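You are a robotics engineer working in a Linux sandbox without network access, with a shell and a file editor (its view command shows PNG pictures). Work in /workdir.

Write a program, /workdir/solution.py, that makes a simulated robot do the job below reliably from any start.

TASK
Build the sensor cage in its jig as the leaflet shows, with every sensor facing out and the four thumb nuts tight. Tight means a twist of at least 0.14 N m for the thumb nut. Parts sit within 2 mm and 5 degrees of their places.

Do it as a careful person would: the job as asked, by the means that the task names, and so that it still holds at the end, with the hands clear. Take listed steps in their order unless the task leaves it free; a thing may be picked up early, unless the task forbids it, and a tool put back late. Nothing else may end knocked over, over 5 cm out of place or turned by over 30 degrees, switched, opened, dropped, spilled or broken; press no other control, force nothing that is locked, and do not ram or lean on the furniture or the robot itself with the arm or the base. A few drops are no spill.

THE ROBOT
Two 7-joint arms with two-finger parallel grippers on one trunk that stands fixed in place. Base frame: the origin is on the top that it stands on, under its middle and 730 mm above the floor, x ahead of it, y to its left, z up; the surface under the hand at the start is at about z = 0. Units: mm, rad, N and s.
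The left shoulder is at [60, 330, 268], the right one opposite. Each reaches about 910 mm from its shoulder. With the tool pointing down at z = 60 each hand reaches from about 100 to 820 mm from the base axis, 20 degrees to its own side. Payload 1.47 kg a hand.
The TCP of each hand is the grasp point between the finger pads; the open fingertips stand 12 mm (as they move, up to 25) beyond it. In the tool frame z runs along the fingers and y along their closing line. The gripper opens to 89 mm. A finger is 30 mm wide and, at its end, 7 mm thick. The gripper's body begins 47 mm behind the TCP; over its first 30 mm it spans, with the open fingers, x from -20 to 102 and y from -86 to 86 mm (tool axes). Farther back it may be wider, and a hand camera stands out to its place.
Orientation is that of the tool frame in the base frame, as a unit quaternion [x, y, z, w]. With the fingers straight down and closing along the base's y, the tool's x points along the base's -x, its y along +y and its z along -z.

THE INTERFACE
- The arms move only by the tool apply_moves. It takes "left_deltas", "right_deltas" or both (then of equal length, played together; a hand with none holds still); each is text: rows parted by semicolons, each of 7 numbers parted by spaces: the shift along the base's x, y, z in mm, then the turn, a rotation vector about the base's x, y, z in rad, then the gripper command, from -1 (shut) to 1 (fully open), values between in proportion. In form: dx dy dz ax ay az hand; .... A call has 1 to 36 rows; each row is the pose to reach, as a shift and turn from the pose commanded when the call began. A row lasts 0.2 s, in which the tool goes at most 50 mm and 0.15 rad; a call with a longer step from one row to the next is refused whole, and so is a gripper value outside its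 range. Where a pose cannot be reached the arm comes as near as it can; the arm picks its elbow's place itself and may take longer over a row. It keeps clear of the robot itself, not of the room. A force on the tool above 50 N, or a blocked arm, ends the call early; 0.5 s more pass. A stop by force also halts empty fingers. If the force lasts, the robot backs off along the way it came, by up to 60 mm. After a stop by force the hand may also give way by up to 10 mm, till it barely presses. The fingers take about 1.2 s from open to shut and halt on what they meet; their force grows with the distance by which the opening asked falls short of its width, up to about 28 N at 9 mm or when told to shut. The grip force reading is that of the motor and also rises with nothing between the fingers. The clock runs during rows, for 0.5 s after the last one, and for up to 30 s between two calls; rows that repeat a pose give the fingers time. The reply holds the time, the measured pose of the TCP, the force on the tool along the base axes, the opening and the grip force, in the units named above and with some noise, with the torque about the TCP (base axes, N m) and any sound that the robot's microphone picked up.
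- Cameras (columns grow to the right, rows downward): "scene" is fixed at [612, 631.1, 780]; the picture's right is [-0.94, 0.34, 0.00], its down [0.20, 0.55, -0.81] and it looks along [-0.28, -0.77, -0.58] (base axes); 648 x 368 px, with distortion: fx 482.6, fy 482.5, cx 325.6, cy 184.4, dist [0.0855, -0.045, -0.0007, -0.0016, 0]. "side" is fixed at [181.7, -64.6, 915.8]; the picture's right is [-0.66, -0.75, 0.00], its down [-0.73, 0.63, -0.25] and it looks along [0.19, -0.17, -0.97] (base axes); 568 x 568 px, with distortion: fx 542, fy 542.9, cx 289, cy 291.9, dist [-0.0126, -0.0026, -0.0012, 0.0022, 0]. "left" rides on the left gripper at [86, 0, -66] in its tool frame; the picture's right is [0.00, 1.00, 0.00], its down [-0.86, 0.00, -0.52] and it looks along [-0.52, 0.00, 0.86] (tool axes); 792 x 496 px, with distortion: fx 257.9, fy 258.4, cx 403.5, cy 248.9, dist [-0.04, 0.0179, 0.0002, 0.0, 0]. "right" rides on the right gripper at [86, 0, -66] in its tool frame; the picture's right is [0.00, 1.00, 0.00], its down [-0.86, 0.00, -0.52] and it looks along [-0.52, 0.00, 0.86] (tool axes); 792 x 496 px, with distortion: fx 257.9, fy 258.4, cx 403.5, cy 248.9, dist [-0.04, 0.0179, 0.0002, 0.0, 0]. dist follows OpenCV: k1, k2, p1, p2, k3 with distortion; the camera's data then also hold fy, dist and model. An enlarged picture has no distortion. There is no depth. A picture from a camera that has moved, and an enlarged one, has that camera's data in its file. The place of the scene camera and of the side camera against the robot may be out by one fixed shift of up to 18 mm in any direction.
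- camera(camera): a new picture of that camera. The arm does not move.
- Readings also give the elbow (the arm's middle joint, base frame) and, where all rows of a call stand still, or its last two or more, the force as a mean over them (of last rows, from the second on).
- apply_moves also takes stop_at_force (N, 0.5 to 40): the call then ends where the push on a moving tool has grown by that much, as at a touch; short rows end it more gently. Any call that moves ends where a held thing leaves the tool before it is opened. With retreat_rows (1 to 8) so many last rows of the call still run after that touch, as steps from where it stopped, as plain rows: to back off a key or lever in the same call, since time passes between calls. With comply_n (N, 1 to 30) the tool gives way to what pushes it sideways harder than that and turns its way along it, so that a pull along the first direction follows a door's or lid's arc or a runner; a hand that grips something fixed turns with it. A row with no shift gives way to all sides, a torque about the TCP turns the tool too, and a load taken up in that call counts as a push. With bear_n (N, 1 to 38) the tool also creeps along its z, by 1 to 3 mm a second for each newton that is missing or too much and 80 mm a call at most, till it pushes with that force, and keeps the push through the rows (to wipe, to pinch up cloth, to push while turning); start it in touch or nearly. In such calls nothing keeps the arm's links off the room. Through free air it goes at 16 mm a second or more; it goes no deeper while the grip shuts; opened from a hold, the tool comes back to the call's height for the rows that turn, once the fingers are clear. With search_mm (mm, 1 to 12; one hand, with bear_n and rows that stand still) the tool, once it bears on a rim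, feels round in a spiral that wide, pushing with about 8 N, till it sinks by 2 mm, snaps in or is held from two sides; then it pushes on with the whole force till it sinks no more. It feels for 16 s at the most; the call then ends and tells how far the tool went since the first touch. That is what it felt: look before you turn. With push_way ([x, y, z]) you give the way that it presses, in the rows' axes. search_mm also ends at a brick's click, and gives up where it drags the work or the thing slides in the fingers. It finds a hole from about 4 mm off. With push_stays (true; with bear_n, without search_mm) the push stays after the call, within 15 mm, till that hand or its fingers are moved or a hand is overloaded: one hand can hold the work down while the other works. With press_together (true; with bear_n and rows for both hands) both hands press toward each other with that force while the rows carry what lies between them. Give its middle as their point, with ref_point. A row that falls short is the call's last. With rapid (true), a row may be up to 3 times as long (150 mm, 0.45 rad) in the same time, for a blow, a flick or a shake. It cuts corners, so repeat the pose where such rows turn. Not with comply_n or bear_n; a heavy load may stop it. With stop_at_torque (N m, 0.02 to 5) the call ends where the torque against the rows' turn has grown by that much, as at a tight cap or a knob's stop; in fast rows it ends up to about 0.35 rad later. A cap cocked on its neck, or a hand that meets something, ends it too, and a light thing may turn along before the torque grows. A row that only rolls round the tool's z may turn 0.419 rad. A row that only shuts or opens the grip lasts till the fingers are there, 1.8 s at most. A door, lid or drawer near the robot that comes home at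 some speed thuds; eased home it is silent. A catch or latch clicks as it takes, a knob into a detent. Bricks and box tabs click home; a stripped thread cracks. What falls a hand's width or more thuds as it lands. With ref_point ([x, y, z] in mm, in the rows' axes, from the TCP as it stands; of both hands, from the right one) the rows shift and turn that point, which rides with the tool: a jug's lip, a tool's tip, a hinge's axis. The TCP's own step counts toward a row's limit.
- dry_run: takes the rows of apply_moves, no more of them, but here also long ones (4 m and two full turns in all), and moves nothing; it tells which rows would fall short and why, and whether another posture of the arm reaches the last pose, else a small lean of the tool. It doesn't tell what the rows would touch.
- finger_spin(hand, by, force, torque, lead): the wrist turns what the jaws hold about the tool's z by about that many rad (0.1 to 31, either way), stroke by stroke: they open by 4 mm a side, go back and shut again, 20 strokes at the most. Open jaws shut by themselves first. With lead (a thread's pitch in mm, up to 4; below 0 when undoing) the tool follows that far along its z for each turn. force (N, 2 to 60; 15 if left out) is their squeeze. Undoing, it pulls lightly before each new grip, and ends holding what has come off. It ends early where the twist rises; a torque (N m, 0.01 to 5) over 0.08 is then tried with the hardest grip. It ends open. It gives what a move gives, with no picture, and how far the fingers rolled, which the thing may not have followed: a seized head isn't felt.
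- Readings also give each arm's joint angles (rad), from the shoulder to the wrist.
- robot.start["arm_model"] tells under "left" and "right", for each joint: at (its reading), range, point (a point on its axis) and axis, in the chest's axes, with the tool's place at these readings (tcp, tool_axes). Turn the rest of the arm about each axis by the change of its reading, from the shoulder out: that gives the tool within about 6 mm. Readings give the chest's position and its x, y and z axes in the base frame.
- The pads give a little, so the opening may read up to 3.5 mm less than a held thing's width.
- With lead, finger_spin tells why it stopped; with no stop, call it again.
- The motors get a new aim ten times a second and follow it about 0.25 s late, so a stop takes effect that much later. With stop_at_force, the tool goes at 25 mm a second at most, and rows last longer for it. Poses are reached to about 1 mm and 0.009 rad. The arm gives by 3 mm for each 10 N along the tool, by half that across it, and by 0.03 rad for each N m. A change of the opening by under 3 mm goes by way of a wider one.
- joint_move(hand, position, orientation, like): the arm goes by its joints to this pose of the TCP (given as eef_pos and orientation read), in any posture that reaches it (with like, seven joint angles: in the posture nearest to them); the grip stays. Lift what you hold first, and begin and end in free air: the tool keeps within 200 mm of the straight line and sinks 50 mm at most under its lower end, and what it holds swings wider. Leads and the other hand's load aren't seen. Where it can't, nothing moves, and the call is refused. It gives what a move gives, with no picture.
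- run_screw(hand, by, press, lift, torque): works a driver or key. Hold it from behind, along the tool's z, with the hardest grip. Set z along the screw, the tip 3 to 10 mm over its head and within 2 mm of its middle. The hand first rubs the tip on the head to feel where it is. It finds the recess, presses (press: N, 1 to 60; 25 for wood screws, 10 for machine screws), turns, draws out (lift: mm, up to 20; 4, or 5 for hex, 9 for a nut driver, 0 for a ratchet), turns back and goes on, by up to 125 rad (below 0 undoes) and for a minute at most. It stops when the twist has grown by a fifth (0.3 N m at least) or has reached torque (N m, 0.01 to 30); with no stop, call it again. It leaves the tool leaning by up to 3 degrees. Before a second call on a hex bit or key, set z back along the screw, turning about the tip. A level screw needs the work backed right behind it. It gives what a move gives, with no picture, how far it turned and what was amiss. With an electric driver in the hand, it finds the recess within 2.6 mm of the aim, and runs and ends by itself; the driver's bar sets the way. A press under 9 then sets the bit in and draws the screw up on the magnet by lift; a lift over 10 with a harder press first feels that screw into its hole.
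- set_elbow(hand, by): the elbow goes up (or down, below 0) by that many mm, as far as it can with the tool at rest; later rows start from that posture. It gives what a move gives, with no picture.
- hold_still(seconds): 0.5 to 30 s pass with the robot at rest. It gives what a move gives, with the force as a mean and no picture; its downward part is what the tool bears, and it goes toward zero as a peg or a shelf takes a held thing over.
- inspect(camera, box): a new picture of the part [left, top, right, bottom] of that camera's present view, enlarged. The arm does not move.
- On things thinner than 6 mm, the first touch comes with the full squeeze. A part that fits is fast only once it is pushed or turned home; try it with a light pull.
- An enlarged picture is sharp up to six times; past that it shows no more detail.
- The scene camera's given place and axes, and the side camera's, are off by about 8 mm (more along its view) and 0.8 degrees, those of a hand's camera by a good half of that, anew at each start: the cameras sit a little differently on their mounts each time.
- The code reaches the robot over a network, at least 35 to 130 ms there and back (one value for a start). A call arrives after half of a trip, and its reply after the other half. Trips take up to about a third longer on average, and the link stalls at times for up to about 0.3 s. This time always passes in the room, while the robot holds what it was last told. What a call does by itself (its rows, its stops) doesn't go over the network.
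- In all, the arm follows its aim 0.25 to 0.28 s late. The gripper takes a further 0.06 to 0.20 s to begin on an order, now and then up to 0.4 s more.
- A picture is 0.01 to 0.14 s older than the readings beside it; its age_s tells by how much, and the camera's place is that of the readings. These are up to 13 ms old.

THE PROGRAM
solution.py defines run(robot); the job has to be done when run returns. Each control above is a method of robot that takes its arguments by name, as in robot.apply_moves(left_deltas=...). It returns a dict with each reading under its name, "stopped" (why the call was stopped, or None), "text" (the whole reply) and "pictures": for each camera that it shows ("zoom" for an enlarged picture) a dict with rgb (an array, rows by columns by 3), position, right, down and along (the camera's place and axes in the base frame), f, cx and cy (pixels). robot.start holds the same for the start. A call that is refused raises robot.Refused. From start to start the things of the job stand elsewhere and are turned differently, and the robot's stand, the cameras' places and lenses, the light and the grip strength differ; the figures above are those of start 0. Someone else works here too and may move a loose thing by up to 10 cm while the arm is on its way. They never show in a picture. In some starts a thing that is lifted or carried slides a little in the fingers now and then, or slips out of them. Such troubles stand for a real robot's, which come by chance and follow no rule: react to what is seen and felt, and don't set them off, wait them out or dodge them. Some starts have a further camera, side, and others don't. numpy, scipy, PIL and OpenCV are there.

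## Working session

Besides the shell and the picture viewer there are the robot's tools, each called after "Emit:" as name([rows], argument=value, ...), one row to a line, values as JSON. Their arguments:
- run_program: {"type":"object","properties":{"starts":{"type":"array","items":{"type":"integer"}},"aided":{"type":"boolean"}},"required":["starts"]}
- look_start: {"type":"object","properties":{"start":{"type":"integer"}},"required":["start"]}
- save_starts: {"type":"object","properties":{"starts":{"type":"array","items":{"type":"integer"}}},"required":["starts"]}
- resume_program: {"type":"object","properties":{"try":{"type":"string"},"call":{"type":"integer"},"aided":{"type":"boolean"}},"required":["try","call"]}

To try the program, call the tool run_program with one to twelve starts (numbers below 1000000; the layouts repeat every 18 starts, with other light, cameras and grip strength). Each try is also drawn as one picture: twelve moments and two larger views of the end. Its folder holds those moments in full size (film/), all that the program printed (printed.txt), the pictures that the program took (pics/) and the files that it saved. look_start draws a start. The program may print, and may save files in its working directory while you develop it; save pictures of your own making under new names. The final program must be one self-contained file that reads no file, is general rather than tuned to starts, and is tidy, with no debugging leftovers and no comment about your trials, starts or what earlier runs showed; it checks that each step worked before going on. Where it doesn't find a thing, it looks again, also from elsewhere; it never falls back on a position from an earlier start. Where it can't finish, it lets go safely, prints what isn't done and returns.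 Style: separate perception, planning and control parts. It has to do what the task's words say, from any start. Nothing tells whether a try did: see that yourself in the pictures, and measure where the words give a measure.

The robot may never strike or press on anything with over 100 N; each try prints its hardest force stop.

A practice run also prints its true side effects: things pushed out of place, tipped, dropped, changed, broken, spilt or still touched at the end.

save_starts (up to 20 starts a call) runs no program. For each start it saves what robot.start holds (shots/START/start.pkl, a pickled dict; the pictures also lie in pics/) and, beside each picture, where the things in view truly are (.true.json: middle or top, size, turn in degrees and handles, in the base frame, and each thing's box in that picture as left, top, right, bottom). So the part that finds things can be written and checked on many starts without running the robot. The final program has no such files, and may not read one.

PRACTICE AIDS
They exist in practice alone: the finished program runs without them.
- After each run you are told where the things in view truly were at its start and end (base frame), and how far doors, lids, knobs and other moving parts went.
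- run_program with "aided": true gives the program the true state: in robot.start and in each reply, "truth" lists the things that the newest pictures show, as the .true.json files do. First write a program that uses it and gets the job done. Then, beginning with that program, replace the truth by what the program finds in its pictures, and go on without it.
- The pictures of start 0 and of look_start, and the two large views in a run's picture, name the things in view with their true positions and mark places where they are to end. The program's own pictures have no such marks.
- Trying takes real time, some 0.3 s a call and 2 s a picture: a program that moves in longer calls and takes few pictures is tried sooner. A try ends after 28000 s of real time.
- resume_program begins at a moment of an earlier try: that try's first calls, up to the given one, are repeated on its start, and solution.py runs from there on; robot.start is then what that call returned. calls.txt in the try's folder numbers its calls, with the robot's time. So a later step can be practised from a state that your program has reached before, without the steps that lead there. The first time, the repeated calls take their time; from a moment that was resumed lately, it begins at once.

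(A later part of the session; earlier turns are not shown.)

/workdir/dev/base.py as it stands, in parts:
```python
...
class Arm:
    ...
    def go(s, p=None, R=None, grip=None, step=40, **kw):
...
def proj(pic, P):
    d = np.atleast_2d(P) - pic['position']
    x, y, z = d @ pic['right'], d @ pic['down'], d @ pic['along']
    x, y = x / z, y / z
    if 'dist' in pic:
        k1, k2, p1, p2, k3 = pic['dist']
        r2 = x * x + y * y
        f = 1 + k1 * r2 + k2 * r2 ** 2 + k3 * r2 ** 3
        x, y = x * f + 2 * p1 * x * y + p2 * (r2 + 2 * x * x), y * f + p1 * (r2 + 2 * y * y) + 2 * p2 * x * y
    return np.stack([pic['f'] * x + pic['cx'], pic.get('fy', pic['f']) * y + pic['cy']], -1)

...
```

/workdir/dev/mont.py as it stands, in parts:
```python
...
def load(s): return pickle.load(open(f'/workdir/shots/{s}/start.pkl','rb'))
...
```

View /workdir/dev/v.png

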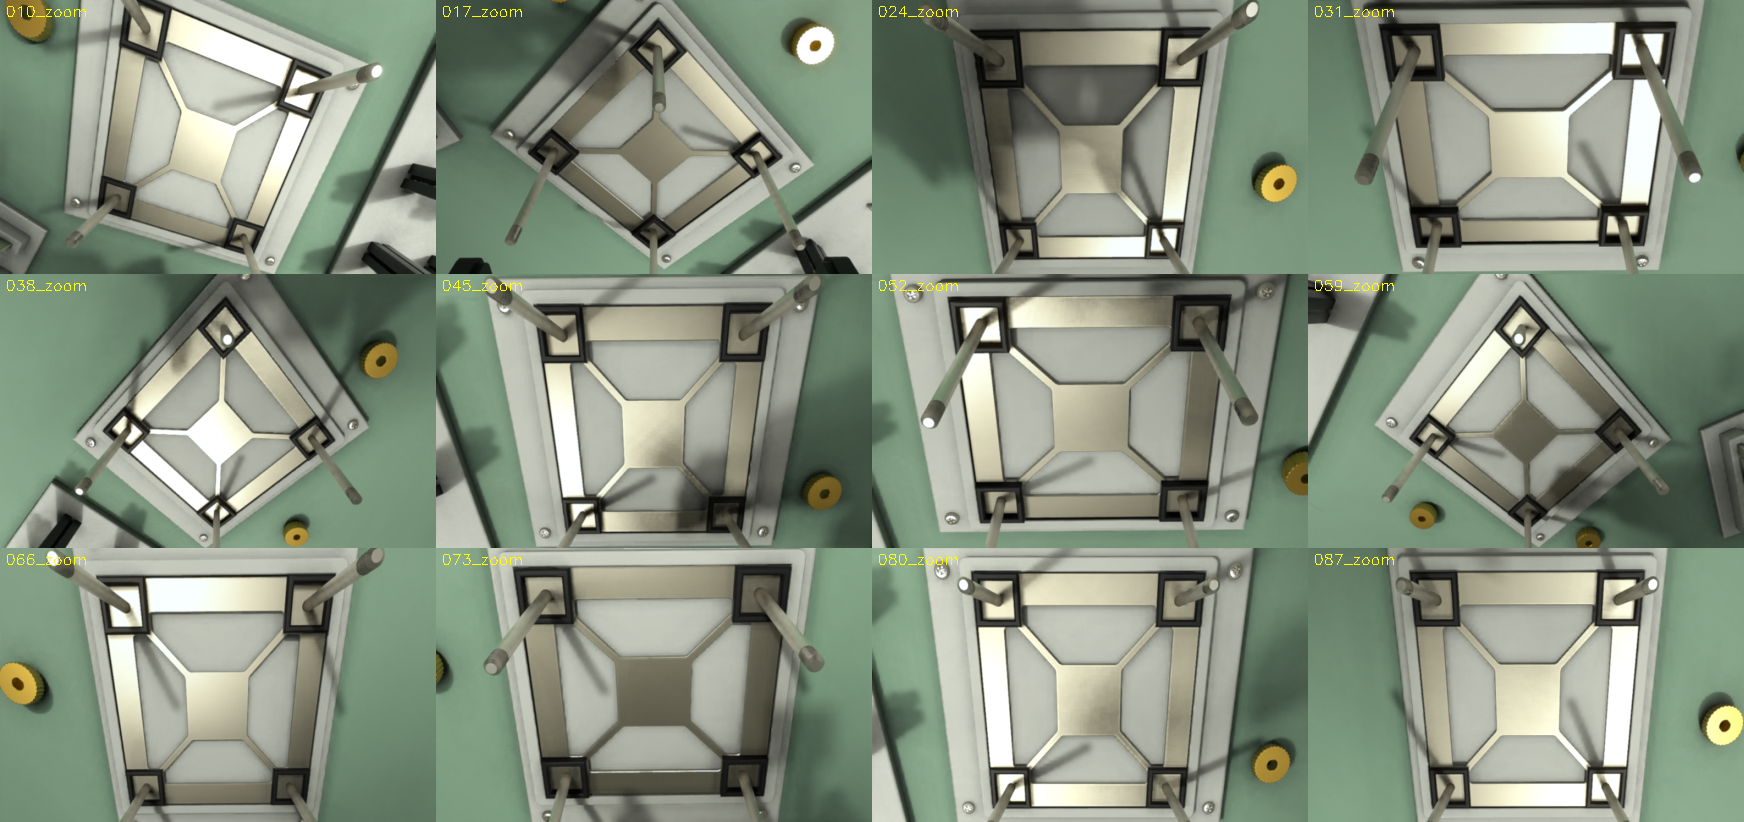

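```bash
cd /workdir; cat > dev/vis.py <<'EOF'
import math
import cv2
import numpy as np
from scipy.spatial.transform import Rotation

def pose(p=(0, 0, 0), rotvec=(0, 0, 0)):
    T = np.eye(4)
    T[:3, :3] = cv2.Rodrigues(np.asarray(rotvec, float))[0]
    T[:3, 3] = p
    return T
def inv(T):
    Q = np.eye(4)
    Q[:3, :3] = T[:3, :3].T
    Q[:3, 3] = -T[:3, :3].T @ T[:3, 3]
    return Q
def apply(T, P): return np.asarray(P, float) @ T[:3, :3].T + T[:3, 3]
def unit(v): return v / (np.linalg.norm(v, axis=-1, keepdims=True) + 1e-12)

class View:
    def __init__(s, pic, mount=None):
        s.rgb = pic['rgb']
        s.f = np.array([pic['f'], pic.get('fy', pic['f'])])
        s.c = np.array([pic['cx'], pic['cy']])
        s.dist = pic.get('dist')
        s.given = np.eye(4)
        U, _, Vt = np.linalg.svd(np.column_stack([pic['right'], pic['down'], pic['along']]))
        s.given[:3, :3] = U @ Vt
        s.given[:3, 3] = pic['position']
        s.mount = np.eye(4) if mount is None else mount
        s.size = np.array(s.rgb.shape[1::-1])
        s.img = cv2.GaussianBlur(np.sqrt(s.rgb.astype(np.float32) + 8), (0, 0), 0.7)
    @property
    def T(s): return s.given @ s.mount
    def pixel(s, Q):
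        xy = Q[..., :2] / np.maximum(Q[..., 2:], 1e-3)
        if s.dist is not None:
            k1, k2, p1, p2, k3 = s.dist
            x, y = xy[..., 0], xy[..., 1]
            r2 = np.minimum(x * x + y * y, 5)
            g = 1 + r2 * (k1 + r2 * (k2 + r2 * k3))
            xy = np.stack([x * g + 2 * p1 * x * y + p2 * (r2 + 2 * x * x), y * g + p1 * (r2 + 2 * y * y) + 2 * p2 * x * y], -1)
        return xy * s.f + s.c
    def project(s, P): return s.pixel(apply(inv(s.T), P))
    def sample(s, uv, img=None):
        uv = uv.astype(np.float32)
        return cv2.remap(s.img if img is None else img, uv[..., 0], uv[..., 1], cv2.INTER_LINEAR, borderMode=cv2.BORDER_REPLICATE)

OPEN, DARK, LIGHT, HIDES = 0, 1, 2, 3
class Solid:
    """convex hull between two rings of corners"""
    def __init__(s, lower, upper, tone):
        lower, upper = np.asarray(lower, float), np.asarray(upper, float)
        s.tone = tone
        nxt = lambda a: np.roll(a, -1, 0)
        s.edges = np.concatenate([np.stack(e, 1) for e in ((lower, nxt(lower)), (upper, nxt(upper)), (lower, upper))])
        sides = np.cross(nxt(upper) - lower, nxt(lower) - upper)
        cap = lambda r: np.cross(r - r.mean(0), nxt(r) - r.mean(0)).sum(0)
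        n = unit(np.vstack([sides, cap(lower), cap(upper)]))
        at = np.vstack([lower, lower[:1], upper[:1]])
        s.centre = (lower.mean(0) + upper.mean(0)) / 2
        n *= np.sign(((at - s.centre) * n).sum(1))[:, None]
        s.n, s.d = n, (n * at).sum(1)
        s.lower, s.upper = lower, upper
        s.radius = np.linalg.norm(np.vstack([lower, upper]) - s.centre, axis=1).max()
    def moved(s, T, tone=None): return Solid(apply(T, s.lower), apply(T, s.upper), s.tone if tone is None else tone)
    def hit(s, eye, rays):
        out = np.full(len(rays), np.inf)
        v = s.centre - eye
        near = np.flatnonzero(v @ v - (rays @ v) ** 2 <= s.radius ** 2)
        den = rays[near] @ s.n.T
        den[np.abs(den) < 1e-9] = 1e-9
        t = (s.d - s.n @ eye) / den
        t0, t1 = np.where(den < 0, t, -np.inf).max(1), np.where(den > 0, t, np.inf).min(1)
        out[near] = np.where((t0 < t1) & (t0 > 0), t0, np.inf)
        return out
def prism(xy, z0, z1, tone):
    xy = np.asarray(xy, float)
    return Solid(np.c_[xy, np.full(len(xy), z0)], np.c_[xy, np.full(len(xy), z1)], tone)
def box(x0, x1, y0, y1, z0, z1, tone): return prism([(x0, y0), (x1, y0), (x1, y1), (x0, y1)], z0, z1, tone)
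def ring(x, y, z, r, n=24):
    a = np.arange(n) * 2 * np.pi / n
    return np.c_[x + r * np.cos(a), y + r * np.sin(a), np.full(n, z)]
def cone(x, y, z0, z1, r0, r1, tone, n=24): return Solid(ring(x, y, z0, r0, n), ring(x, y, z1, r1, n), tone)
def fourfold(solids): return [b.moved(pose(rotvec=(0, 0, k * np.pi / 2))) for k in range(4) for b in solids]

class Model:
    def __init__(s, solids, spacing=1.5, like=None):
        s.solids = solids
        E = np.concatenate([b.edges for b in solids if b.tone != HIDES])
        if like is None:
            count = np.maximum(1, np.round(np.linalg.norm(E[:, 1] - E[:, 0], axis=1) / spacing)).astype(int)
            s.which = np.repeat(np.arange(len(E)), count)
            s.frac = np.concatenate([(np.arange(n) + 0.5) / n for n in count])[:, None]
        else: s.which, s.frac = like.which, like.frac
        E = E[s.which]
        s.points = E[:, 0] + (E[:, 1] - E[:, 0]) * s.frac
        s.tangents = unit(E[:, 1] - E[:, 0])
    def outline(s, eye, others=(), margin=0.5):
        solids = list(s.solids) + list(others)
        tones = np.array([b.tone for b in solids] + [OPEN])
        def cast(P):
            rays = unit(P - eye)
            t = np.array([b.hit(eye, rays) for b in solids] + [np.full(len(P), 1e6)])
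            return tones[t.argmin(0)], t.min(0)
        P = s.points
        side = unit(np.cross(s.tangents, P - eye))
        (ta, da), (tb, db) = cast(P - 0.01 * side), cast(P + 0.01 * side)
        keep = np.flatnonzero((ta != tb) & (ta != HIDES) & (tb != HIDES) & (np.minimum(da, db) > np.linalg.norm(P - eye, axis=1) - 0.3))
        ok = (cast(P[keep] - margin * side[keep])[0] == ta[keep]) & (cast(P[keep] + margin * side[keep])[0] == tb[keep])
        keep = keep[ok]
        return keep, side[keep], (ta[keep] == DARK) * 1 - (tb[keep] == DARK) * 1

def match(view, T, model, reach, others=()):
    """T: model in camera frame; reach in mm"""
    eye = inv(T)[:3, 3]
    keep, side, sign = model.outline(eye, others)
    P = model.points[keep]
    Q = apply(T, P)
    uv = view.pixel(Q)
    tang = unit(view.pixel(apply(T, P + 0.1 * model.tangents[keep])) - uv)
    nrm = np.c_[-tang[:, 1], tang[:, 0]]
    per_mm = ((view.pixel(apply(T, P + 0.1 * side)) - uv) * nrm).sum(1) * 10
    nrm *= np.sign(per_mm)[:, None]; per_mm = np.abs(per_mm)
    inside = (Q[:, 2] > 10) & (uv > 4).all(1) & (uv < view.size - 5).all(1)
    keep, uv, tang, nrm, sign, per_mm = (a[inside] for a in (keep, uv, tang, nrm, sign, per_mm))
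    if not len(keep): return None
    span = np.maximum(reach * per_mm, 2.0)
    n = int(min(span.max(), 90)) + 2
    s = np.arange(-n, n + 1)
    line = uv[:, None] + s[None, :, None] * nrm[:, None]
    prof = sum(view.sample(line + k * tang[:, None]) for k in (-2, 0, 2)) / 3
    g = (prof[:, 2:] - prof[:, :-2]) / 2
    g = np.where(sign[:, None] != 0, sign[:, None] * g.mean(2), np.sqrt((g ** 2).mean(2)))
    s = s[2:-2]
    mid = g[:, 1:-1]
    peak = (mid >= g[:, :-2]) & (mid > g[:, 2:]) & (np.abs(s) <= span[:, None])
    score = np.where(peak, mid, 0) * np.exp(-0.7 * (s / span[:, None]) ** 2)
    best = score.argmax(1); i = np.arange(len(best))
    a, b, c = g[i, best], g[i, best + 1], g[i, best + 2]
    off = s[best] + np.clip(0.5 * (a - c) / np.minimum(a - 2 * b + c, -1e-6), -0.5, 0.5)
    strength = np.where(score[i, best] > 0, b, 0)
    return dict(keep=keep, at=uv + off[:, None] * nrm, nrm=nrm, per_mm=per_mm, weight=np.clip((strength - 0.06) / 0.3, 0, 1), sign=sign, strength=strength)

def draw(view, T, model, m, name=None, good=None):
    im = cv2.resize(view.rgb[:, :, ::-1], None, fx=2, fy=2, interpolation=cv2.INTER_CUBIC)
    if m is not None:
        uv = view.pixel(apply(T, model.points[m['keep']]))
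        for k, (a, b, w) in enumerate(zip(uv, m['at'], m['weight'])):
            cv2.circle(im, tuple(np.round(a * 2 + .5).astype(int)), 2, (0, 0, 255), -1)
            if w > 0: cv2.circle(im, tuple(np.round(b * 2 + .5).astype(int)), 1, (0, 255, 0), -1)
    if name: cv2.imwrite(name, im)
    return im

def bundle(views, build, place, x0, sigma, reaches, verbose=True):
    """dev: build(x)->solids ; place(x, i, view)->model in camera"""
    x = np.array(x0, float); sigma = np.array(sigma, float); free = np.flatnonzero(sigma > 0)
    base = Model(build(x))
    cache = {}
    for reach in reaches:
        M = Model(build(x), like=base)
        ms = [match(v, place(x, i, v), M, reach) for i, v in enumerate(views)]
        def res(x, pts=None):
            pts = Model(build(x), like=base).points if pts is None else pts
            return np.concatenate([((v.pixel(apply(place(x, i, v), pts[m['keep']])) - m['at']) * m['nrm']).sum(1) / m['per_mm'] for i, (v, m) in enumerate(zip(views, ms)) if m])
        w0 = np.concatenate([m['weight'] for m in ms if m])
        r = res(x)
        J = np.column_stack([(res(x + np.eye(len(x))[k] * sigma[k] * 1e-3) - r) / 1e-3 for k in free])
        d = np.zeros(len(free)); sc = max(reach / 3, 0.08)
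        for _ in range(8):
            w = w0 / (1 + ((r + J @ d) / sc) ** 2) ** 2 / (0.3 + sc) ** 2
            d = -np.linalg.solve(J.T @ (J * w[:, None]) + np.eye(len(free)), J.T @ (w * r) + (x - x0)[free] / sigma[free])
        x[free] += d * sigma[free]
        e = np.abs(r + J @ d)[w0 > 0]
        if verbose: print(f'reach {reach} n {len(r)} med {np.median(e):.3f} in0.2 {(e < 0.2).mean():.2f}')
    return x, M, ms
EOF
cat > dev/fitjig.py <<'EOF'
import sys,pickle; sys.path.insert(0,'/workdir/dev')
from vis import *
np.set_printoptions(precision=3,suppress=True,linewidth=150)
data=pickle.load(open('/workdir/runs/004_start4/calib.pkl','rb'))
views=[View(z) for r,p,z in data]
names='pitch a b hi ho hr ridge r top'.split()
def build(x):
    c,a,b,hi,ho,hr,rg,r,top=x[12:21]
    S=[]
    for k in range(4):
        T=pose((c,c,0),(0,0,k*np.pi/2))
        sec=[(a,0),(b,0),(b,ho),(rg,hr),(a,hi)]
        S.append(Solid([(u,-u,z) for u,z in sec],[(u,u,z) for u,z in sec],DARK).moved(T))
    S.append(cone(c,c,0,top-1,r,r,LIGHT,16)); S.append(cone(c,c,top-1,top,r,r-1,LIGHT,16))
    return fourfold(S)
def place(x,i,v):
    return inv(v.given@pose(x[6:9],x[9:12]))@pose(x[:3],x[3:6])
x0=[336,-150,10,0,0,0, 0,0,0,0,0,0, 44,8,11,3,4,5,10,2.5,86]
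sig=[3,3,3,0,0,.02, 5,5,5,.01,.01,.01]+[0]*9
x,M,ms=bundle(views,build,place,x0,sig,[6,6,4,3,2])
print(x)
sig=[3,3,3,.01,.01,.02, 5,5,5,.01,.01,.01]+[1]*9
x,M,ms=bundle(views,build,place,x,sig,[2,1.5,1,1,.7,.5,.5,.4])
print(x[:12]); print(dict(zip(names,x[12:].round(2))))
np.save('/workdir/dev/x_jig.npy',x)
# per view
for i,v in enumerate(views):
    y,_,_=bundle([v],lambda y:build(x),lambda y,i,v:inv(v.given@pose(x[6:9],x[9:12]))@pose(x[:3]+y[:3],x[3:6]+y[3:]),np.zeros(6),[1,1,1,0,0,.01],[1,.6,.4],False)
    print(i,y)
cv2.imwrite('/workdir/dev/v.png',np.vstack([draw(views[i],place(x,i,views[i]),M,ms[i]) for i in (1,6)]))
EOF
time python3 dev/fitjig.py
```

```text
reach 6 n 9674 med 0.249 in0.2 0.42
reach 6 n 9658 med 0.228 in0.2 0.45
reach 4 n 9605 med 0.191 in0.2 0.52
reach 3 n 9600 med 0.188 in0.2 0.53
reach 2 n 9601 med 0.182 in0.2 0.54
[ 335.411 -149.817   10.828    0.       0.       0.001    0.054   -0.386    0.346    0.002    0.001    0.003   44.       8.      11.       3.
    4.       5.      10.       2.5     86.   ]
reach 2 n 9598 med 0.119 in0.2 0.71
reach 1.5 n 9545 med 0.111 in0.2 0.73
reach 1 n 9532 med 0.106 in0.2 0.75
reach 1 n 9524 med 0.105 in0.2 0.75
reach 0.7 n 9506 med 0.101 in0.2 0.77
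reach 0.5 n 9510 med 0.097 in0.2 0.79
reach 0.5 n 9525 med 0.097 in0.2 0.79
reach 0.4 n 9520 med 0.095 in0.2 0.79
[ 335.397 -149.802   11.695    0.001    0.001    0.       0.036    0.095   -0.728    0.001    0.001    0.004]
{'pitch': np.float64(44.03), 'a': np.float64(7.91), 'b': np.float64(10.83), 'hi': np.float64(4.03), 'ho': np.float64(4.16), 'hr': np.float64(4.89), 'ridge': np.float64(9.89), 'r': np.float64(2.42), 'top': np.float64(85.34)}
0 [-0.049 -0.156  0.027  0.     0.     0.   ]
1 [ 0.039 -0.099 -0.213  0.     0.    -0.   ]
2 [0.027 0.043 0.333 0.    0.    0.   ]
3 [-0.027 -0.047  0.052  0.     0.    -0.   ]
4 [ 0.048  0.044 -0.061  0.     0.     0.   ]
5 [ 0.082 -0.093  0.147  0.     0.     0.   ]
6 [-0.168  0.107  0.078  0.     0.    -0.   ]
7 [ 0.062 -0.159  0.012  0.     0.    -0.001]
8 [ 0.131  0.036  0.235  0.     0.    -0.   ]
9 [-0.059 -0.12  -0.249  0.     0.     0.   ]
10 [-0.016  0.118  0.146  0.     0.     0.   ]
11 [-0.196  0.11   0.325  0.     0.    -0.   ]
12 [-0.016  0.038 -0.099  0.     0.    -0.   ]
real	0m21.680s
user	0m22.328s
sys	0m0.338s
```

View /workdir/dev/v.png

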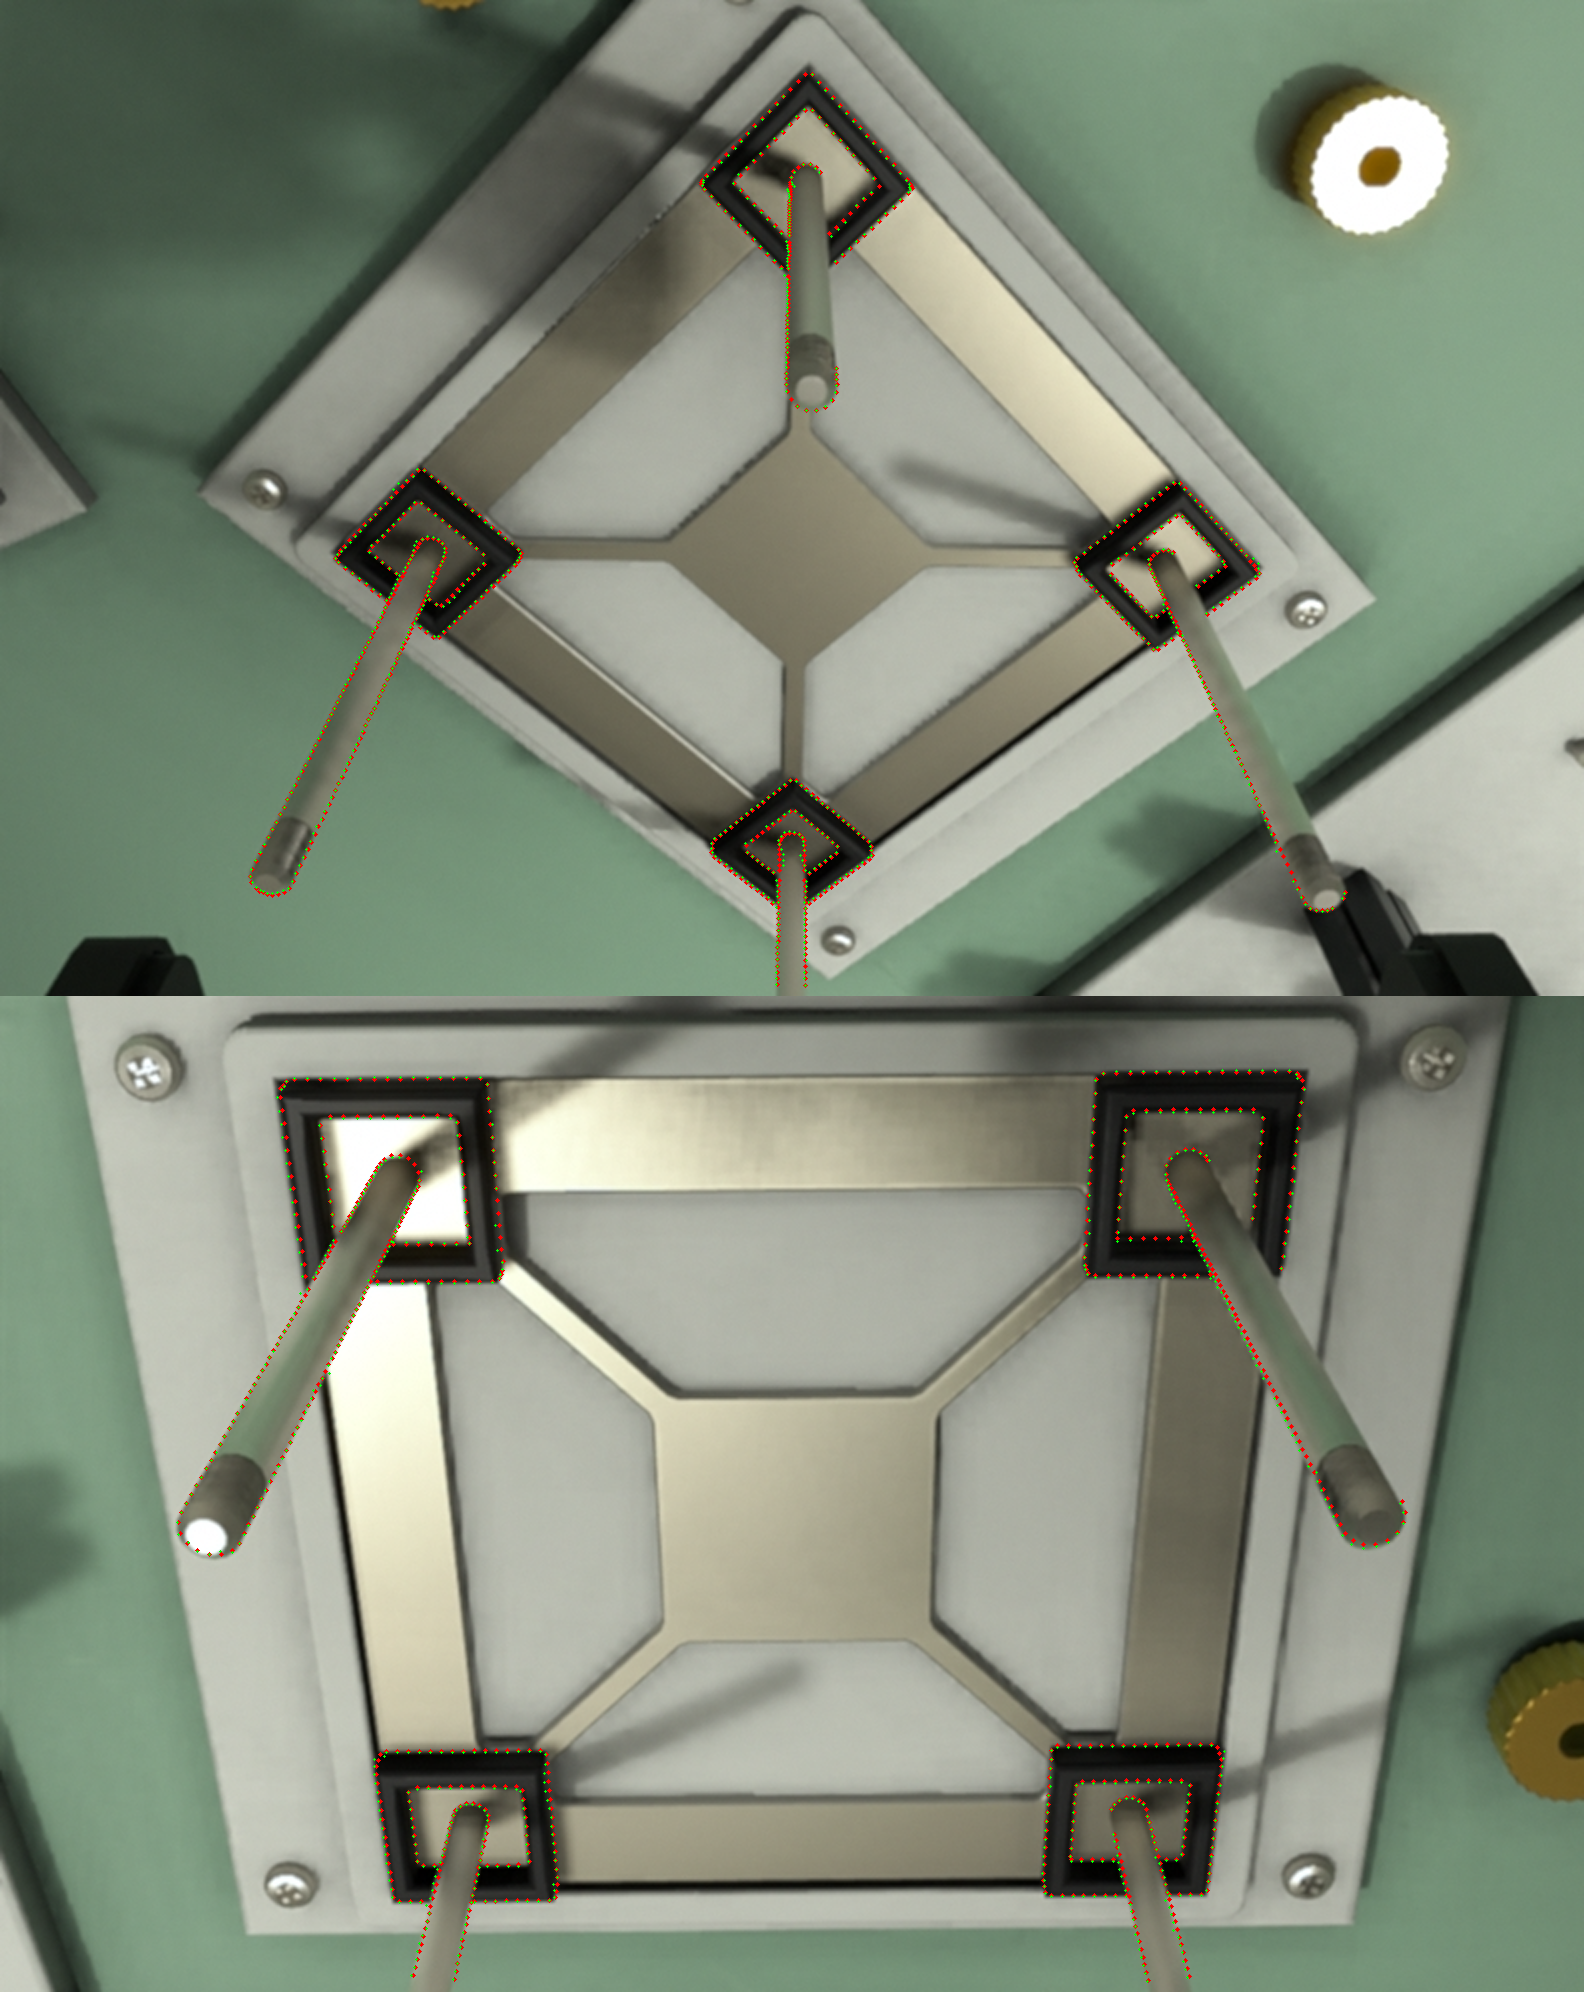

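```bash
cd /workdir; python3 - <<'EOF'
import pickle,numpy as np
from scipy.spatial.transform import Rotation as Rot
np.set_printoptions(precision=4,suppress=True)
for s in range(0,18,3):
    d=pickle.load(open(f'shots/{s}/start.pkl','rb'))
    for h in('left','right'):
        p=d['pictures'][h]; R=Rot.from_quat(d[h+'_orientation']).as_matrix()
        print(s,h,R.T@(p['position']-d[h+'_eef_pos']),R.T@p['along'],p['f'],p['cx'],p['cy'],p['dist'])
EOF
cat dev/base.py > solution.py; cat >> solution.py <<'EOF'

def run(robot):
    np.set_printoptions(precision=2, suppress=True, linewidth=200)
    L, R = Arm(robot, 'left'), Arm(robot, 'right')
    r = L.go([350, 400, 330])
    cmd = R.p.copy(); cmdR = R.R.copy()
    def step(d, w=(0, 0, 0), n=1, hold=0, tag='', **kw):
        nonlocal cmd, cmdR
        d, w = np.array(d, float), np.array(w, float)
        rows = [[*(d * k / n), *(w * k / n), 1] for k in range(1, n + 1)]
        rows += [rows[-1]] * hold
        p0 = R.p; t0 = R.r['time']
        r = R.rows(rows, **kw)
        cmd = cmd + d; cmdR = Rot.from_rotvec(w).as_matrix() @ cmdR
        print(tag, d, w, 'moved', R.p - p0, 'err', R.p - cmd, Rot.from_matrix(R.R @ cmdR.T).as_rotvec() * 1000, r['right_joint angles'], round(r['time'] - t0, 2), r['stopped'])
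    step([0, 0, 0])
    step([40, 150, -60], [0, 0, 1.5], 12)
    step([0, 0, 0]); step([0, 0, 0])
    for d in ([0, 0, -20], [0, 0, -5], [0, 0, -5], [0, 0, -2], [0, 0, -2]): step(d)
    for a in range(3):
        for v in (0.3, 0.3, 0.3, 0.3, -0.3, -0.3, -0.3, -0.3, 1, -1, 1, -1):
            step(np.eye(3)[a] * v)
    for v in (3, 3, 3, -3, -3, -3, 10, -10): step([0, 0, 0], [0, 0, v / 1000])
    for _ in range(3):
        step([0, 0, 30], n=2); step([0, 0, -25], n=2); step([0, 0, -5], n=2); step([0, 0, -5], n=2); step([0, 0, -5], n=2, stop_at_force=5); step([0, 0, 10], n=2)
    for _ in range(3):
        step([30, 30, 0], n=2); step([-30, -30, 0], n=2)
EOF
```

```text
0 left [ 86.4  -0.3 -66.7] [-0.5166  0.0009  0.8562] 257.9 403.5 248.9 [-0.04    0.0179  0.0002  0.      0.    ]
0 right [ 86.5   0.4 -66.3] [-0.5167  0.0013  0.8562] 257.9 403.5 248.9 [-0.04    0.0179  0.0002  0.      0.    ]
3 left [ 86.2  -0.1 -66.6] [-0.5167  0.0003  0.8562] 257.9 403.5 248.9 [-0.04    0.0179  0.0002  0.      0.    ]
3 right [ 86.7   0.1 -66.5] [-0.5173  0.0007  0.8558] 257.9 403.5 248.9 [-0.04    0.0179  0.0002  0.      0.    ]
6 left [ 86.5   0.1 -67.1] [-0.5169  0.0003  0.8561] 257.9 403.5 248.9 [-0.04    0.0179  0.0002  0.      0.    ]
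6 right [ 85.8  -0.1 -66.6] [-0.5166 -0.0002  0.8562] 257.9 403.5 248.9 [-0.04    0.0179  0.0002  0.      0.    ]
9 left [ 86.4998   0.173  -66.7   ] [-0.5161 -0.0008  0.8565] 257.9 403.5 248.9 [-0.04    0.0179  0.0002  0.      0.    ]
9 right [ 86.1  -0.4 -66.5] [-0.5161  0.0002  0.8566] 257.9 403.5 248.9 [-0.04    0.0179  0.0002  0.      0.    ]
12 left [ 86.   -0.3 -66.8] [-0.518   0.0005  0.8554] 257.9 403.5 248.9 [-0.04    0.0179  0.0002  0.      0.    ]
12 right [ 87.1  -0.2 -66.5] [-0.5179  0.0006  0.8554] 257.9 403.5 248.9 [-0.04    0.0179  0.0002  0.      0.    ]
15 left [ 86.5   0.1 -66.6] [-0.518  -0.0002  0.8553] 257.9 403.5 248.9 [-0.04    0.0179  0.0002  0.      0.    ]
15 right [ 86.   -0.3 -66.2] [-0.5179 -0.0003  0.8554] 257.9 403.5 248.9 [-0.04    0.0179  0.0002  0.      0.    ]
```

Emit:
run_program(starts=[4])

```text
start 4: the program ran to its end; ended at 76 s after 78 calls; force stops 0; side effects: none; picture: runs/005_start4/film.png
truly, at the start (base frame, mm): corner post middle [307.0, 34.0, 46.0], turned -85.0 degrees; sensor panel middle [413.0, -292.0, 41.0], turned -110.0 degrees; corner post middle [311.0, -14.0, 46.0], turned -85.0 degrees; sensor panel middle [447.0, -304.0, 41.0], turned -110.0 degrees; corner post middle [359.0, 38.0, 46.0], turned -85.0 degrees; sensor panel middle [481.0, -317.0, 41.0], turned -110.0 degrees; corner post middle [363.0, -10.0, 46.0], turned -85.0 degrees; sensor panel middle [515.0, -329.0, 41.0], turned -110.0 degrees; slip ring panel middle [246.0, -350.0, 17.0], turned -96.0 degrees; thumb nut middle [231.0, -138.0, 6.0], turned -45.0 degrees; thumb nut middle [304.0, -252.0, 6.0], turned -82.0 degrees; thumb nut middle [206.0, 92.0, 6.0], turned -110.0 degrees; thumb nut middle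 [150.0, -265.0, 6.0], turned -156.0 degrees; panel rack middle [467.0, -312.0, 10.0], turned -110.0 degrees; cage base middle [336.0, -150.0, 52.0], turned -90.0 degrees; tape measure middle [516.0, -435.0, 33.0], turned -170.0 degrees
truly, at the end (base frame, mm): corner post middle [307.0, 34.0, 46.0], turned -85.0 degrees; sensor panel middle [413.0, -292.0, 41.0], turned -110.0 degrees; corner post middle [311.0, -14.0, 46.0], turned -85.0 degrees; sensor panel middle [447.0, -304.0, 41.0], turned -110.0 degrees; corner post middle [359.0, 38.0, 46.0], turned -85.0 degrees; sensor panel middle [481.0, -317.0, 41.0], turned -110.0 degrees; corner post middle [363.0, -10.0, 46.0], turned -85.0 degrees; sensor panel middle [515.0, -329.0, 41.0], turned -110.0 degrees; slip ring panel middle [246.0, -350.0, 17.0], turned -96.0 degrees; thumb nut middle [231.0, -138.0, 6.0], turned -45.0 degrees; thumb nut middle [304.0, -252.0, 6.0], turned -82.0 degrees; thumb nut middle [206.0, 92.0, 6.0], turned -110.0 degrees; thumb nut middle [150.0, -265.0, 6.0], turned -156.0 degrees; cage base middle [336.0, -150.0, 52.0], turned -90.0 degrees; panel rack middle [467.0, -312.0, 10.0], turned -110.0 degrees; peg board middle [287.0, 8.0, 12.0], turned -85.0 degrees
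 -25.4] err [-0.1 -1.8 -0.8] [0.1  2.83 2.3 ] [-0.693, -0.819, 0.96, 2.475, 0.672, 1.292, 1.499] 1.1 None
 [ 0.  0. -5.] [0. 0. 0.] moved [ 0.   1.3 -3.7] err [-0.1 -0.5  0.5] [0.1  2.83 2.3 ] [-0.691, -0.817, 0.97, 2.482, 0.679, 1.279, 1.503] 1.0 None
 [ 0.  0. -5.] [0. 0. 0.] moved [ 0.1  0.3 -5.2] err [ 0.  -0.2  0.3] [0.1  2.83 2.3 ] [-0.693, -0.813, 0.981, 2.491, 0.686, 1.265, 1.501] 1.1 None
 [ 0.  0. -5.] [0. 0. 0.] moved [-0.2 -0.2 -5.7] err [-0.2 -0.4 -0.4] [0.1  2.83 2.3 ] [-0.693, -0.808, 0.993, 2.501, 0.693, 1.248, 1.501] 1.1 None
 [ 0.  0. 10.] [0. 0. 0.] moved [-0.4 -0.1 11.2] err [-0.6 -0.5  0.8] [0.  0.  2.3] [-0.686, -0.817, 0.965, 2.484, 0.677, 1.278, 1.504] 1.0 None
 [ 0.  0. 30.] [0. 0. 0.] moved [ 0.  -0.8 29.6] err [-0.6 -1.3  0.4] [0.  0.  2.3] [-0.679, -0.826, 0.904, 2.423, 0.632, 1.358, 1.515] 1.1 None
 [  0.   0. -25.] [0. 0. 0.] moved [  0.2   0.5 -25.9] err [-0.4 -0.8 -0.5] [0.1  2.83 2.3 ] [-0.693, -0.822, 0.962, 2.473, 0.674, 1.295, 1.501] 1.0 None
 [ 0.  0. -5.] [0. 0. 0.] moved [-0.4  0.8 -4.8] err [-0.8  0.  -0.3] [0.1  2.83 2.3 ] [-0.689, -0.82, 0.972, 2.484, 0.682, 1.279, 1.503] 1.1 None
 [ 0.  0. -5.] [0. 0. 0.] moved [ 0.1 -0.2 -5. ] err [-0.7 -0.2 -0.3] [0.1  2.83 2.3 ] [-0.691, -0.815, 0.981, 2.492, 0.688, 1.265, 1.501] 1.0 None
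 [ 0.  0. -5.] [0. 0. 0.] moved [ 0.  -0.1 -4.7] err [-0.7 -0.3 -0. ] [0.1  2.83 2.3 ] [-0.691, -0.812, 0.991, 2.503, 0.695, 1.251, 1.499] 1.1 None
 [ 0.  0. 10.] [0. 0. 0.] moved [ 0.4 -0.6 11. ] err [-0.3 -0.9  1. ] [0.  0.  2.3] [-0.688, -0.819, 0.965, 2.484, 0.677, 1.279, 1.503] 1.1 None
 [30. 30.  0.] [0. 0. 0.] moved [30.7 30.8 -0.4] err [ 0.4 -0.1  0.6] [-1.27  4.29  0.93] [-0.796, -0.71, 1.108, 2.356, 0.665, 1.237, 1.576] 1.0 None
 [-30. -30.   0.] [0. 0. 0.] moved [-30.1 -30.5   0. ] err [ 0.3 -0.6  0.6] [ 1.37 -1.46  2.3 ] [-0.691, -0.819, 0.969, 2.484, 0.681, 1.278, 1.501] 1.1 None
 [30. 30.  0.] [0. 0. 0.] moved [29.7 29.4 -0.5] err [ 0.  -1.2  0.1] [-1.27  4.29  2.3 ] [-0.798, -0.714, 1.107, 2.36, 0.668, 1.239, 1.573] 1.0 None
 [-30. -30.   0.] [0. 0. 0.] moved [-30.1 -30.2   1.6] err [-0.1 -1.4  1.7] [ 1.37 -1.46  2.3 ] [-0.681, -0.81, 0.96, 2.484, 0.67, 1.274, 1.506] 1.1 None
 [30. 30.  0.] [0. 0. 0.] moved [29.5 32.1 -0.2] err [-0.6  0.7  1.5] [-1.27  4.29 -0.53] [-0.796, -0.719, 1.107, 2.354, 0.672, 1.244, 1.574] 1.0 None
 [-30. -30.   0.] [0. 0. 0.] moved [-29.5 -31.6  -0.7] err [-0.1 -0.9  0.8] [ 1.37 -1.46  2.3 ] [-0.682, -0.812, 0.963, 2.484, 0.674, 1.274, 1.506] 1.1 None
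```

```bash
cd /workdir; head -56 runs/005_start4/printed.txt | sed 's/  */ /g; s/ None//' | cut -c1-170
```

```text
 [0. 0. 0.] [0. 0. 0.] moved [0. 0. 0.] err [0. 0. 0.] [0. 0. 0.] [-1.117, -1.093, 0.656, 2.428, 0.578, 1.682, 2.436] 4.1
 [ 40. 150. -60.] [0. 0. 1.5] moved [ 39.7 149.4 -60.1] err [-0.3 -0.6 -0.1] [-2.83 0.1 3.76] [-0.691, -0.833, 0.906, 2.412, 0.634, 1.374, 1.51] 3.0
 [0. 0. 0.] [0. 0. 0.] moved [-0.1 0.2 0.3] err [-0.4 -0.4 0.2] [0. 0. 2.3] [-0.691, -0.833, 0.904, 2.412, 0.635, 1.374, 1.511] 0.9
 [0. 0. 0.] [0. 0. 0.] moved [0. 0. 0.] err [-0.4 -0.4 0.2] [0. 0. 2.3] [-0.691, -0.833, 0.904, 2.412, 0.635, 1.374, 1.511] 0.8
 [ 0. 0. -20.] [0. 0. 0.] moved [ 0.5 -1.1 -20. ] err [ 0.1 -1.5 0.2] [0.1 2.83 2.3 ] [-0.689, -0.822, 0.939, 2.454, 0.658, 1.318, 1.504] 0.9
 [ 0. 0. -5.] [0. 0. 0.] moved [-0.1 0.1 -5.5] err [ 0. -1.4 -0.3] [0.1 2.83 2.3 ] [-0.689, -0.82, 0.951, 2.466, 0.665, 1.302, 1.504] 0.8
 [ 0. 0. -5.] [0. 0. 0.] moved [-0.4 1.1 -4.8] err [-0.4 -0.3 -0.1] [0. 0. 2.3] [-0.688, -0.819, 0.962, 2.475, 0.672, 1.288, 1.506] 0.9
 [ 0. 0. -2.] [0. 0. 0.] moved [-0.2 0. -2.1] err [-0.6 -0.3 -0.2] [0. 0. 2.3] [-0.688, -0.817, 0.965, 2.48, 0.675, 1.283, 1.506] 0.8
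 [ 0. 0. -2.] [0. 0. 0.] moved [-0.5 -0.6 -1.3] err [-1.1 -0.9 0.5] [0. 0. 2.3] [-0.686, -0.819, 0.965, 2.485, 0.677, 1.279, 1.504] 0.9
 [0.3 0. 0. ] [0. 0. 0.] moved [ 1.2 -0.2 0.1] err [-0.2 -1.1 0.6] [0. 0. 2.3] [-0.689, -0.813, 0.967, 2.482, 0.675, 1.278, 1.504] 0.8
 [0.3 0. 0. ] [0. 0. 0.] moved [-0.3 0. 0. ] err [-0.8 -1.1 0.6] [0. 0. 2.3] [-0.688, -0.815, 0.967, 2.484, 0.675, 1.278, 1.504] 0.9
 [0.3 0. 0. ] [0. 0. 0.] moved [0.1 0. 0. ] err [-1. -1.1 0.6] [0. 0. 2.3] [-0.688, -0.815, 0.967, 2.482, 0.675, 1.278, 1.504] 0.8
 [0.3 0. 0. ] [0. 0. 0.] moved [ 1.2 -0.1 -1.2] err [-0.1 -1.2 -0.6] [0. 0. 2.3] [-0.693, -0.81, 0.972, 2.482, 0.675, 1.272, 1.503] 0.9
 [-0.3 -0. -0. ] [0. 0. 0.] moved [0. 0. 0.] err [ 0.2 -1.2 -0.6] [0. 0. 2.3] [-0.693, -0.81, 0.972, 2.482, 0.675, 1.272, 1.503] 0.8
 [-0.3 -0. -0. ] [0. 0. 0.] moved [0. 0. 0.] err [ 0.5 -1.2 -0.6] [0. 0. 2.3] [-0.693, -0.81, 0.972, 2.482, 0.675, 1.272, 1.503] 0.9
 [-0.3 -0. -0. ] [0. 0. 0.] moved [-0.9 0.4 -0.1] err [-0.1 -0.8 -0.7] [0. 0. 2.3] [-0.689, -0.813, 0.97, 2.484, 0.677, 1.274, 1.504] 0.8
 [-0.3 -0. -0. ] [0. 0. 0.] moved [0.2 0. 0. ] err [ 0.4 -0.8 -0.7] [0. 0. 2.3] [-0.689, -0.812, 0.97, 2.484, 0.677, 1.274, 1.504] 0.9
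 [1. 0. 0.] [0. 0. 0.] moved [0.7 0.5 0.1] err [ 0.1 -0.3 -0.6] [0. 0. 2.3] [-0.693, -0.81, 0.974, 2.48, 0.677, 1.272, 1.506] 0.9
 [-1. -0. -0.] [0. 0. 0.] moved [-0.6 -0.6 1. ] err [ 0.5 -0.9 0.4] [0. 0. 2.3] [-0.689, -0.812, 0.969, 2.48, 0.675, 1.276, 1.504] 0.8
 [1. 0. 0.] [0. 0. 0.] moved [ 0.4 0.3 -0.1] err [-0.1 -0.6 0.3] [0. 0. 2.3] [-0.691, -0.81, 0.972, 2.478, 0.675, 1.274, 1.506] 0.9
 [-1. -0. -0.] [0. 0. 0.] moved [-0.7 -0.5 0. ] err [ 0.2 -1.1 0.3] [0. 0. 2.3] [-0.689, -0.812, 0.969, 2.482, 0.675, 1.276, 1.504] 0.8
 [0. 0.3 0. ] [0. 0. 0.] moved [-0.8 1.1 -0.1] err [-0.6 -0.3 0.2] [0. 0. 2.3] [-0.686, -0.813, 0.969, 2.482, 0.675, 1.276, 1.506] 0.9
 [0. 0.3 0. ] [0. 0. 0.] moved [0. 0. 0.] err [-0.6 -0.6 0.2] [0. 0. 2.3] [-0.686, -0.813, 0.969, 2.482, 0.675, 1.276, 1.506] 0.9
 [0. 0.3 0. ] [0. 0. 0.] moved [-0.4 0.7 0. ] err [-1. -0.2 0.2] [0. 0. 2.3] [-0.684, -0.815, 0.969, 2.484, 0.677, 1.278, 1.508] 0.8
 [0. 0.3 0. ] [0. 0. 0.] moved [0. 0. 0.] err [-1. -0.5 0.2] [0. 0. 2.3] [-0.684, -0.815, 0.969, 2.484, 0.677, 1.278, 1.508] 0.9
 [-0. -0.3 -0. ] [0. 0. 0.] moved [0. 0. 0.] err [-1. -0.2 0.2] [0. 0. 2.3] [-0.684, -0.815, 0.969, 2.484, 0.677, 1.278, 1.508] 0.8
 [-0. -0.3 -0. ] [0. 0. 0.] moved [ 0.5 -0.7 0. ] err [-0.5 -0.6 0.2] [0. 0. 2.3] [-0.686, -0.813, 0.969, 2.482, 0.675, 1.276, 1.506] 0.8
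 [-0. -0.3 -0. ] [0. 0. 0.] moved [0. 0. 0.] err [-0.5 -0.3 0.2] [0. 0. 2.3] [-0.686, -0.813, 0.969, 2.482, 0.675, 1.276, 1.506] 0.9
 [-0. -0.3 -0. ] [0. 0. 0.] moved [0. 0. 0.] err [-0.5 0. 0.2] [0. 0. 2.3] [-0.686, -0.813, 0.969, 2.482, 0.675, 1.276, 1.506] 0.8
 [0. 1. 0.] [0. 0. 0.] moved [1. 0.6 0. ] err [ 0.5 -0.4 0.2] [0. 0. 2.3] [-0.689, -0.812, 0.972, 2.48, 0.675, 1.274, 1.508] 0.9
 [-0. -1. -0.] [0. 0. 0.] moved [-0.7 -0.4 -0.1] err [-0.2 0.2 0.1] [0. 0. 2.3] [-0.686, -0.813, 0.969, 2.482, 0.675, 1.276, 1.506] 0.8
 [0. 1. 0.] [0. 0. 0.] moved [0. 0. 0.] err [-0.2 -0.8 0.1] [0. 0. 2.3] [-0.686, -0.813, 0.969, 2.482, 0.675, 1.276, 1.508] 0.9
 [-0. -1. -0.] [0. 0. 0.] moved [0. 0. 0.] err [-0.2 0.2 0.1] [0. 0. 2.3] [-0.686, -0.813, 0.969, 2.482, 0.675, 1.276, 1.508] 0.8
 [0. 0. 0.3] [0. 0. 0.] moved [0. 0. 0.] err [-0.2 0.2 -0.2] [0. 0. 2.3] [-0.686, -0.813, 0.969, 2.482, 0.675, 1.276, 1.508] 0.9
 [0. 0. 0.3] [0. 0. 0.] moved [0. 0. 0.] err [-0.2 0.2 -0.5] [0. 0. 2.3] [-0.686, -0.813, 0.969, 2.482, 0.675, 1.276, 1.508] 0.8
 [0. 0. 0.3] [0. 0. 0.] moved [-0.1 -0.2 1. ] err [-0.3 0. 0.2] [0. 0. 2.3] [-0.686, -0.813, 0.967, 2.48, 0.675, 1.278, 1.508] 0.9
 [0. 0. 0.3] [0. 0. 0.] moved [ 0.6 -0.7 0.1] err [ 0.3 -0.7 -0. ] [0. 0. 2.3] [-0.688, -0.812, 0.967, 2.48, 0.674, 1.278, 1.506] 0.8
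 [-0. -0. -0.3] [0. 0. 0.] moved [0. 0. 0.] err [ 0.3 -0.7 0.3] [0. 0. 2.3] [-0.688, -0.812, 0.967, 2.48, 0.674, 1.278, 1.506] 0.9
 [-0. -0. -0.3] [0. 0. 0.] moved [0. 0. 0.] err [ 0.3 -0.7 0.6] [0. 0. 2.3] [-0.688, -0.812, 0.967, 2.48, 0.674, 1.278, 1.506] 0.8
 [-0. -0. -0.3] [0. 0. 0.] moved [0. 0. 0.] err [ 0.3 -0.7 0.9] [0. 0. 2.3] [-0.688, -0.812, 0.967, 2.48, 0.674, 1.278, 1.506] 0.9
 [-0. -0. -0.3] [0. 0. 0.] moved [ 0. 0. -1.3] err [ 0.3 -0.7 -0.1] [0. 0. 2.3] [-0.688, -0.812, 0.969, 2.482, 0.675, 1.274, 1.506] 0.8
 [0. 0. 1.] [0. 0. 0.] moved [-0.6 0.9 1. ] err [-0.3 0.2 -0.1] [0. 0. 2.3] [-0.686, -0.813, 0.967, 2.48, 0.675, 1.278, 1.508] 0.9
 [-0. -0. -1.] [0. 0. 0.] moved [-0.2 -0.2 -1.1] err [-0.5 0. -0.2] [0. 0. 2.3] [-0.686, -0.812, 0.969, 2.484, 0.675, 1.274, 1.508] 0.8
 [0. 0. 1.] [0. 0. 0.] moved [0.3 0.3 1.1] err [-0.2 0.3 -0.1] [0. 0. 2.3] [-0.684, -0.813, 0.967, 2.482, 0.674, 1.278, 1.508] 0.9
 [-0. -0. -1.] [0. 0. 0.] moved [-0.1 0. -1.2] err [-0.3 0.3 -0.3] [0. 0. 2.3] [-0.686, -0.812, 0.969, 2.484, 0.675, 1.274, 1.508] 0.8
 [0. 0. 0.] [0. 0. 0.] moved [0. 0. 0.1] err [-0.3 0.3 -0.2] [ 0. 0. -0.7] [-0.686, -0.812, 0.969, 2.484, 0.675, 1.274, 1.508] 0.9
 [0. 0. 0.] [0. 0. 0.] moved [0. 0. 0.] err [-0.3 0.3 -0.2] [ 0. 0. -3.7] [-0.686, -0.812, 0.969, 2.484, 0.675, 1.274, 1.508] 0.8
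 [0. 0. 0.] [0. 0. 0.] moved [0. 0. 0.] err [-0.3 0.3 -0.2] [0. 0. 1.78] [-0.684, -0.81, 0.969, 2.484, 0.674, 1.272, 1.501] 0.8
 [0. 0. 0.] [ 0. 0. -0.] moved [ 0. 0. -0.1] err [-0.3 0.3 -0.3] [ 0. 0. -5.07] [-0.684, -0.812, 0.969, 2.484, 0.675, 1.274, 1.51] 0.9
 [0. 0. 0.] [ 0. 0. -0.] moved [0. 0. 0.] err [-0.3 0.3 -0.3] [ 0. 0. -0.7] [-0.684, -0.812, 0.969, 2.484, 0.675, 1.274, 1.508] 0.9
 [0. 0. 0.] [ 0. 0. -0.] moved [ 0.7 -1.1 0.9] err [ 0.4 -0.8 0.6] [0. 0. 2.3] [-0.688, -0.81, 0.967, 2.482, 0.674, 1.276, 1.506] 0.8
 [0. 0. 0.] [0. 0. 0.01] moved [-0.7 0.8 -0.8] err [-0.3 0. -0.2] [0. 0. 2.23] [-0.682, -0.81, 0.969, 2.484, 0.674, 1.272, 1.501] 0.9
 [0. 0. 0.] [ 0. 0. -0.01] moved [ 0. 0. -0.1] err [-0.3 0. -0.3] [0. 0. 2.3] [-0.684, -0.812, 0.969, 2.484, 0.675, 1.272, 1.51] 0.8
 [ 0. 0. 30.] [0. 0. 0.] moved [ 0.2 0.6 31.5] err [-0.1 0.6 1.2] [-1.46 -1.37 2.3 ] [-0.689, -0.833, 0.911, 2.417, 0.641, 1.365, 1.511] 1.1
 [ 0. 0. -25.] [0. 0. 0.] moved [ -0.1 -1.3 -25.9] err [-0.2 -0.7 0.3] [0.1 2.83 2.3 ] [-0.689, -0.819, 0.96, 2.471, 0.67, 1.293, 1.504] 1.0
 [ 0. 0. -5.] [0. 0. 0.] moved [-1.1 0.5 -5.1] err [-1.3 -0.2 0.2] [0.1 2.83 2.3 ] [-0.686, -0.819, 0.967, 2.485, 0.679, 1.279, 1.504] 1.1
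```

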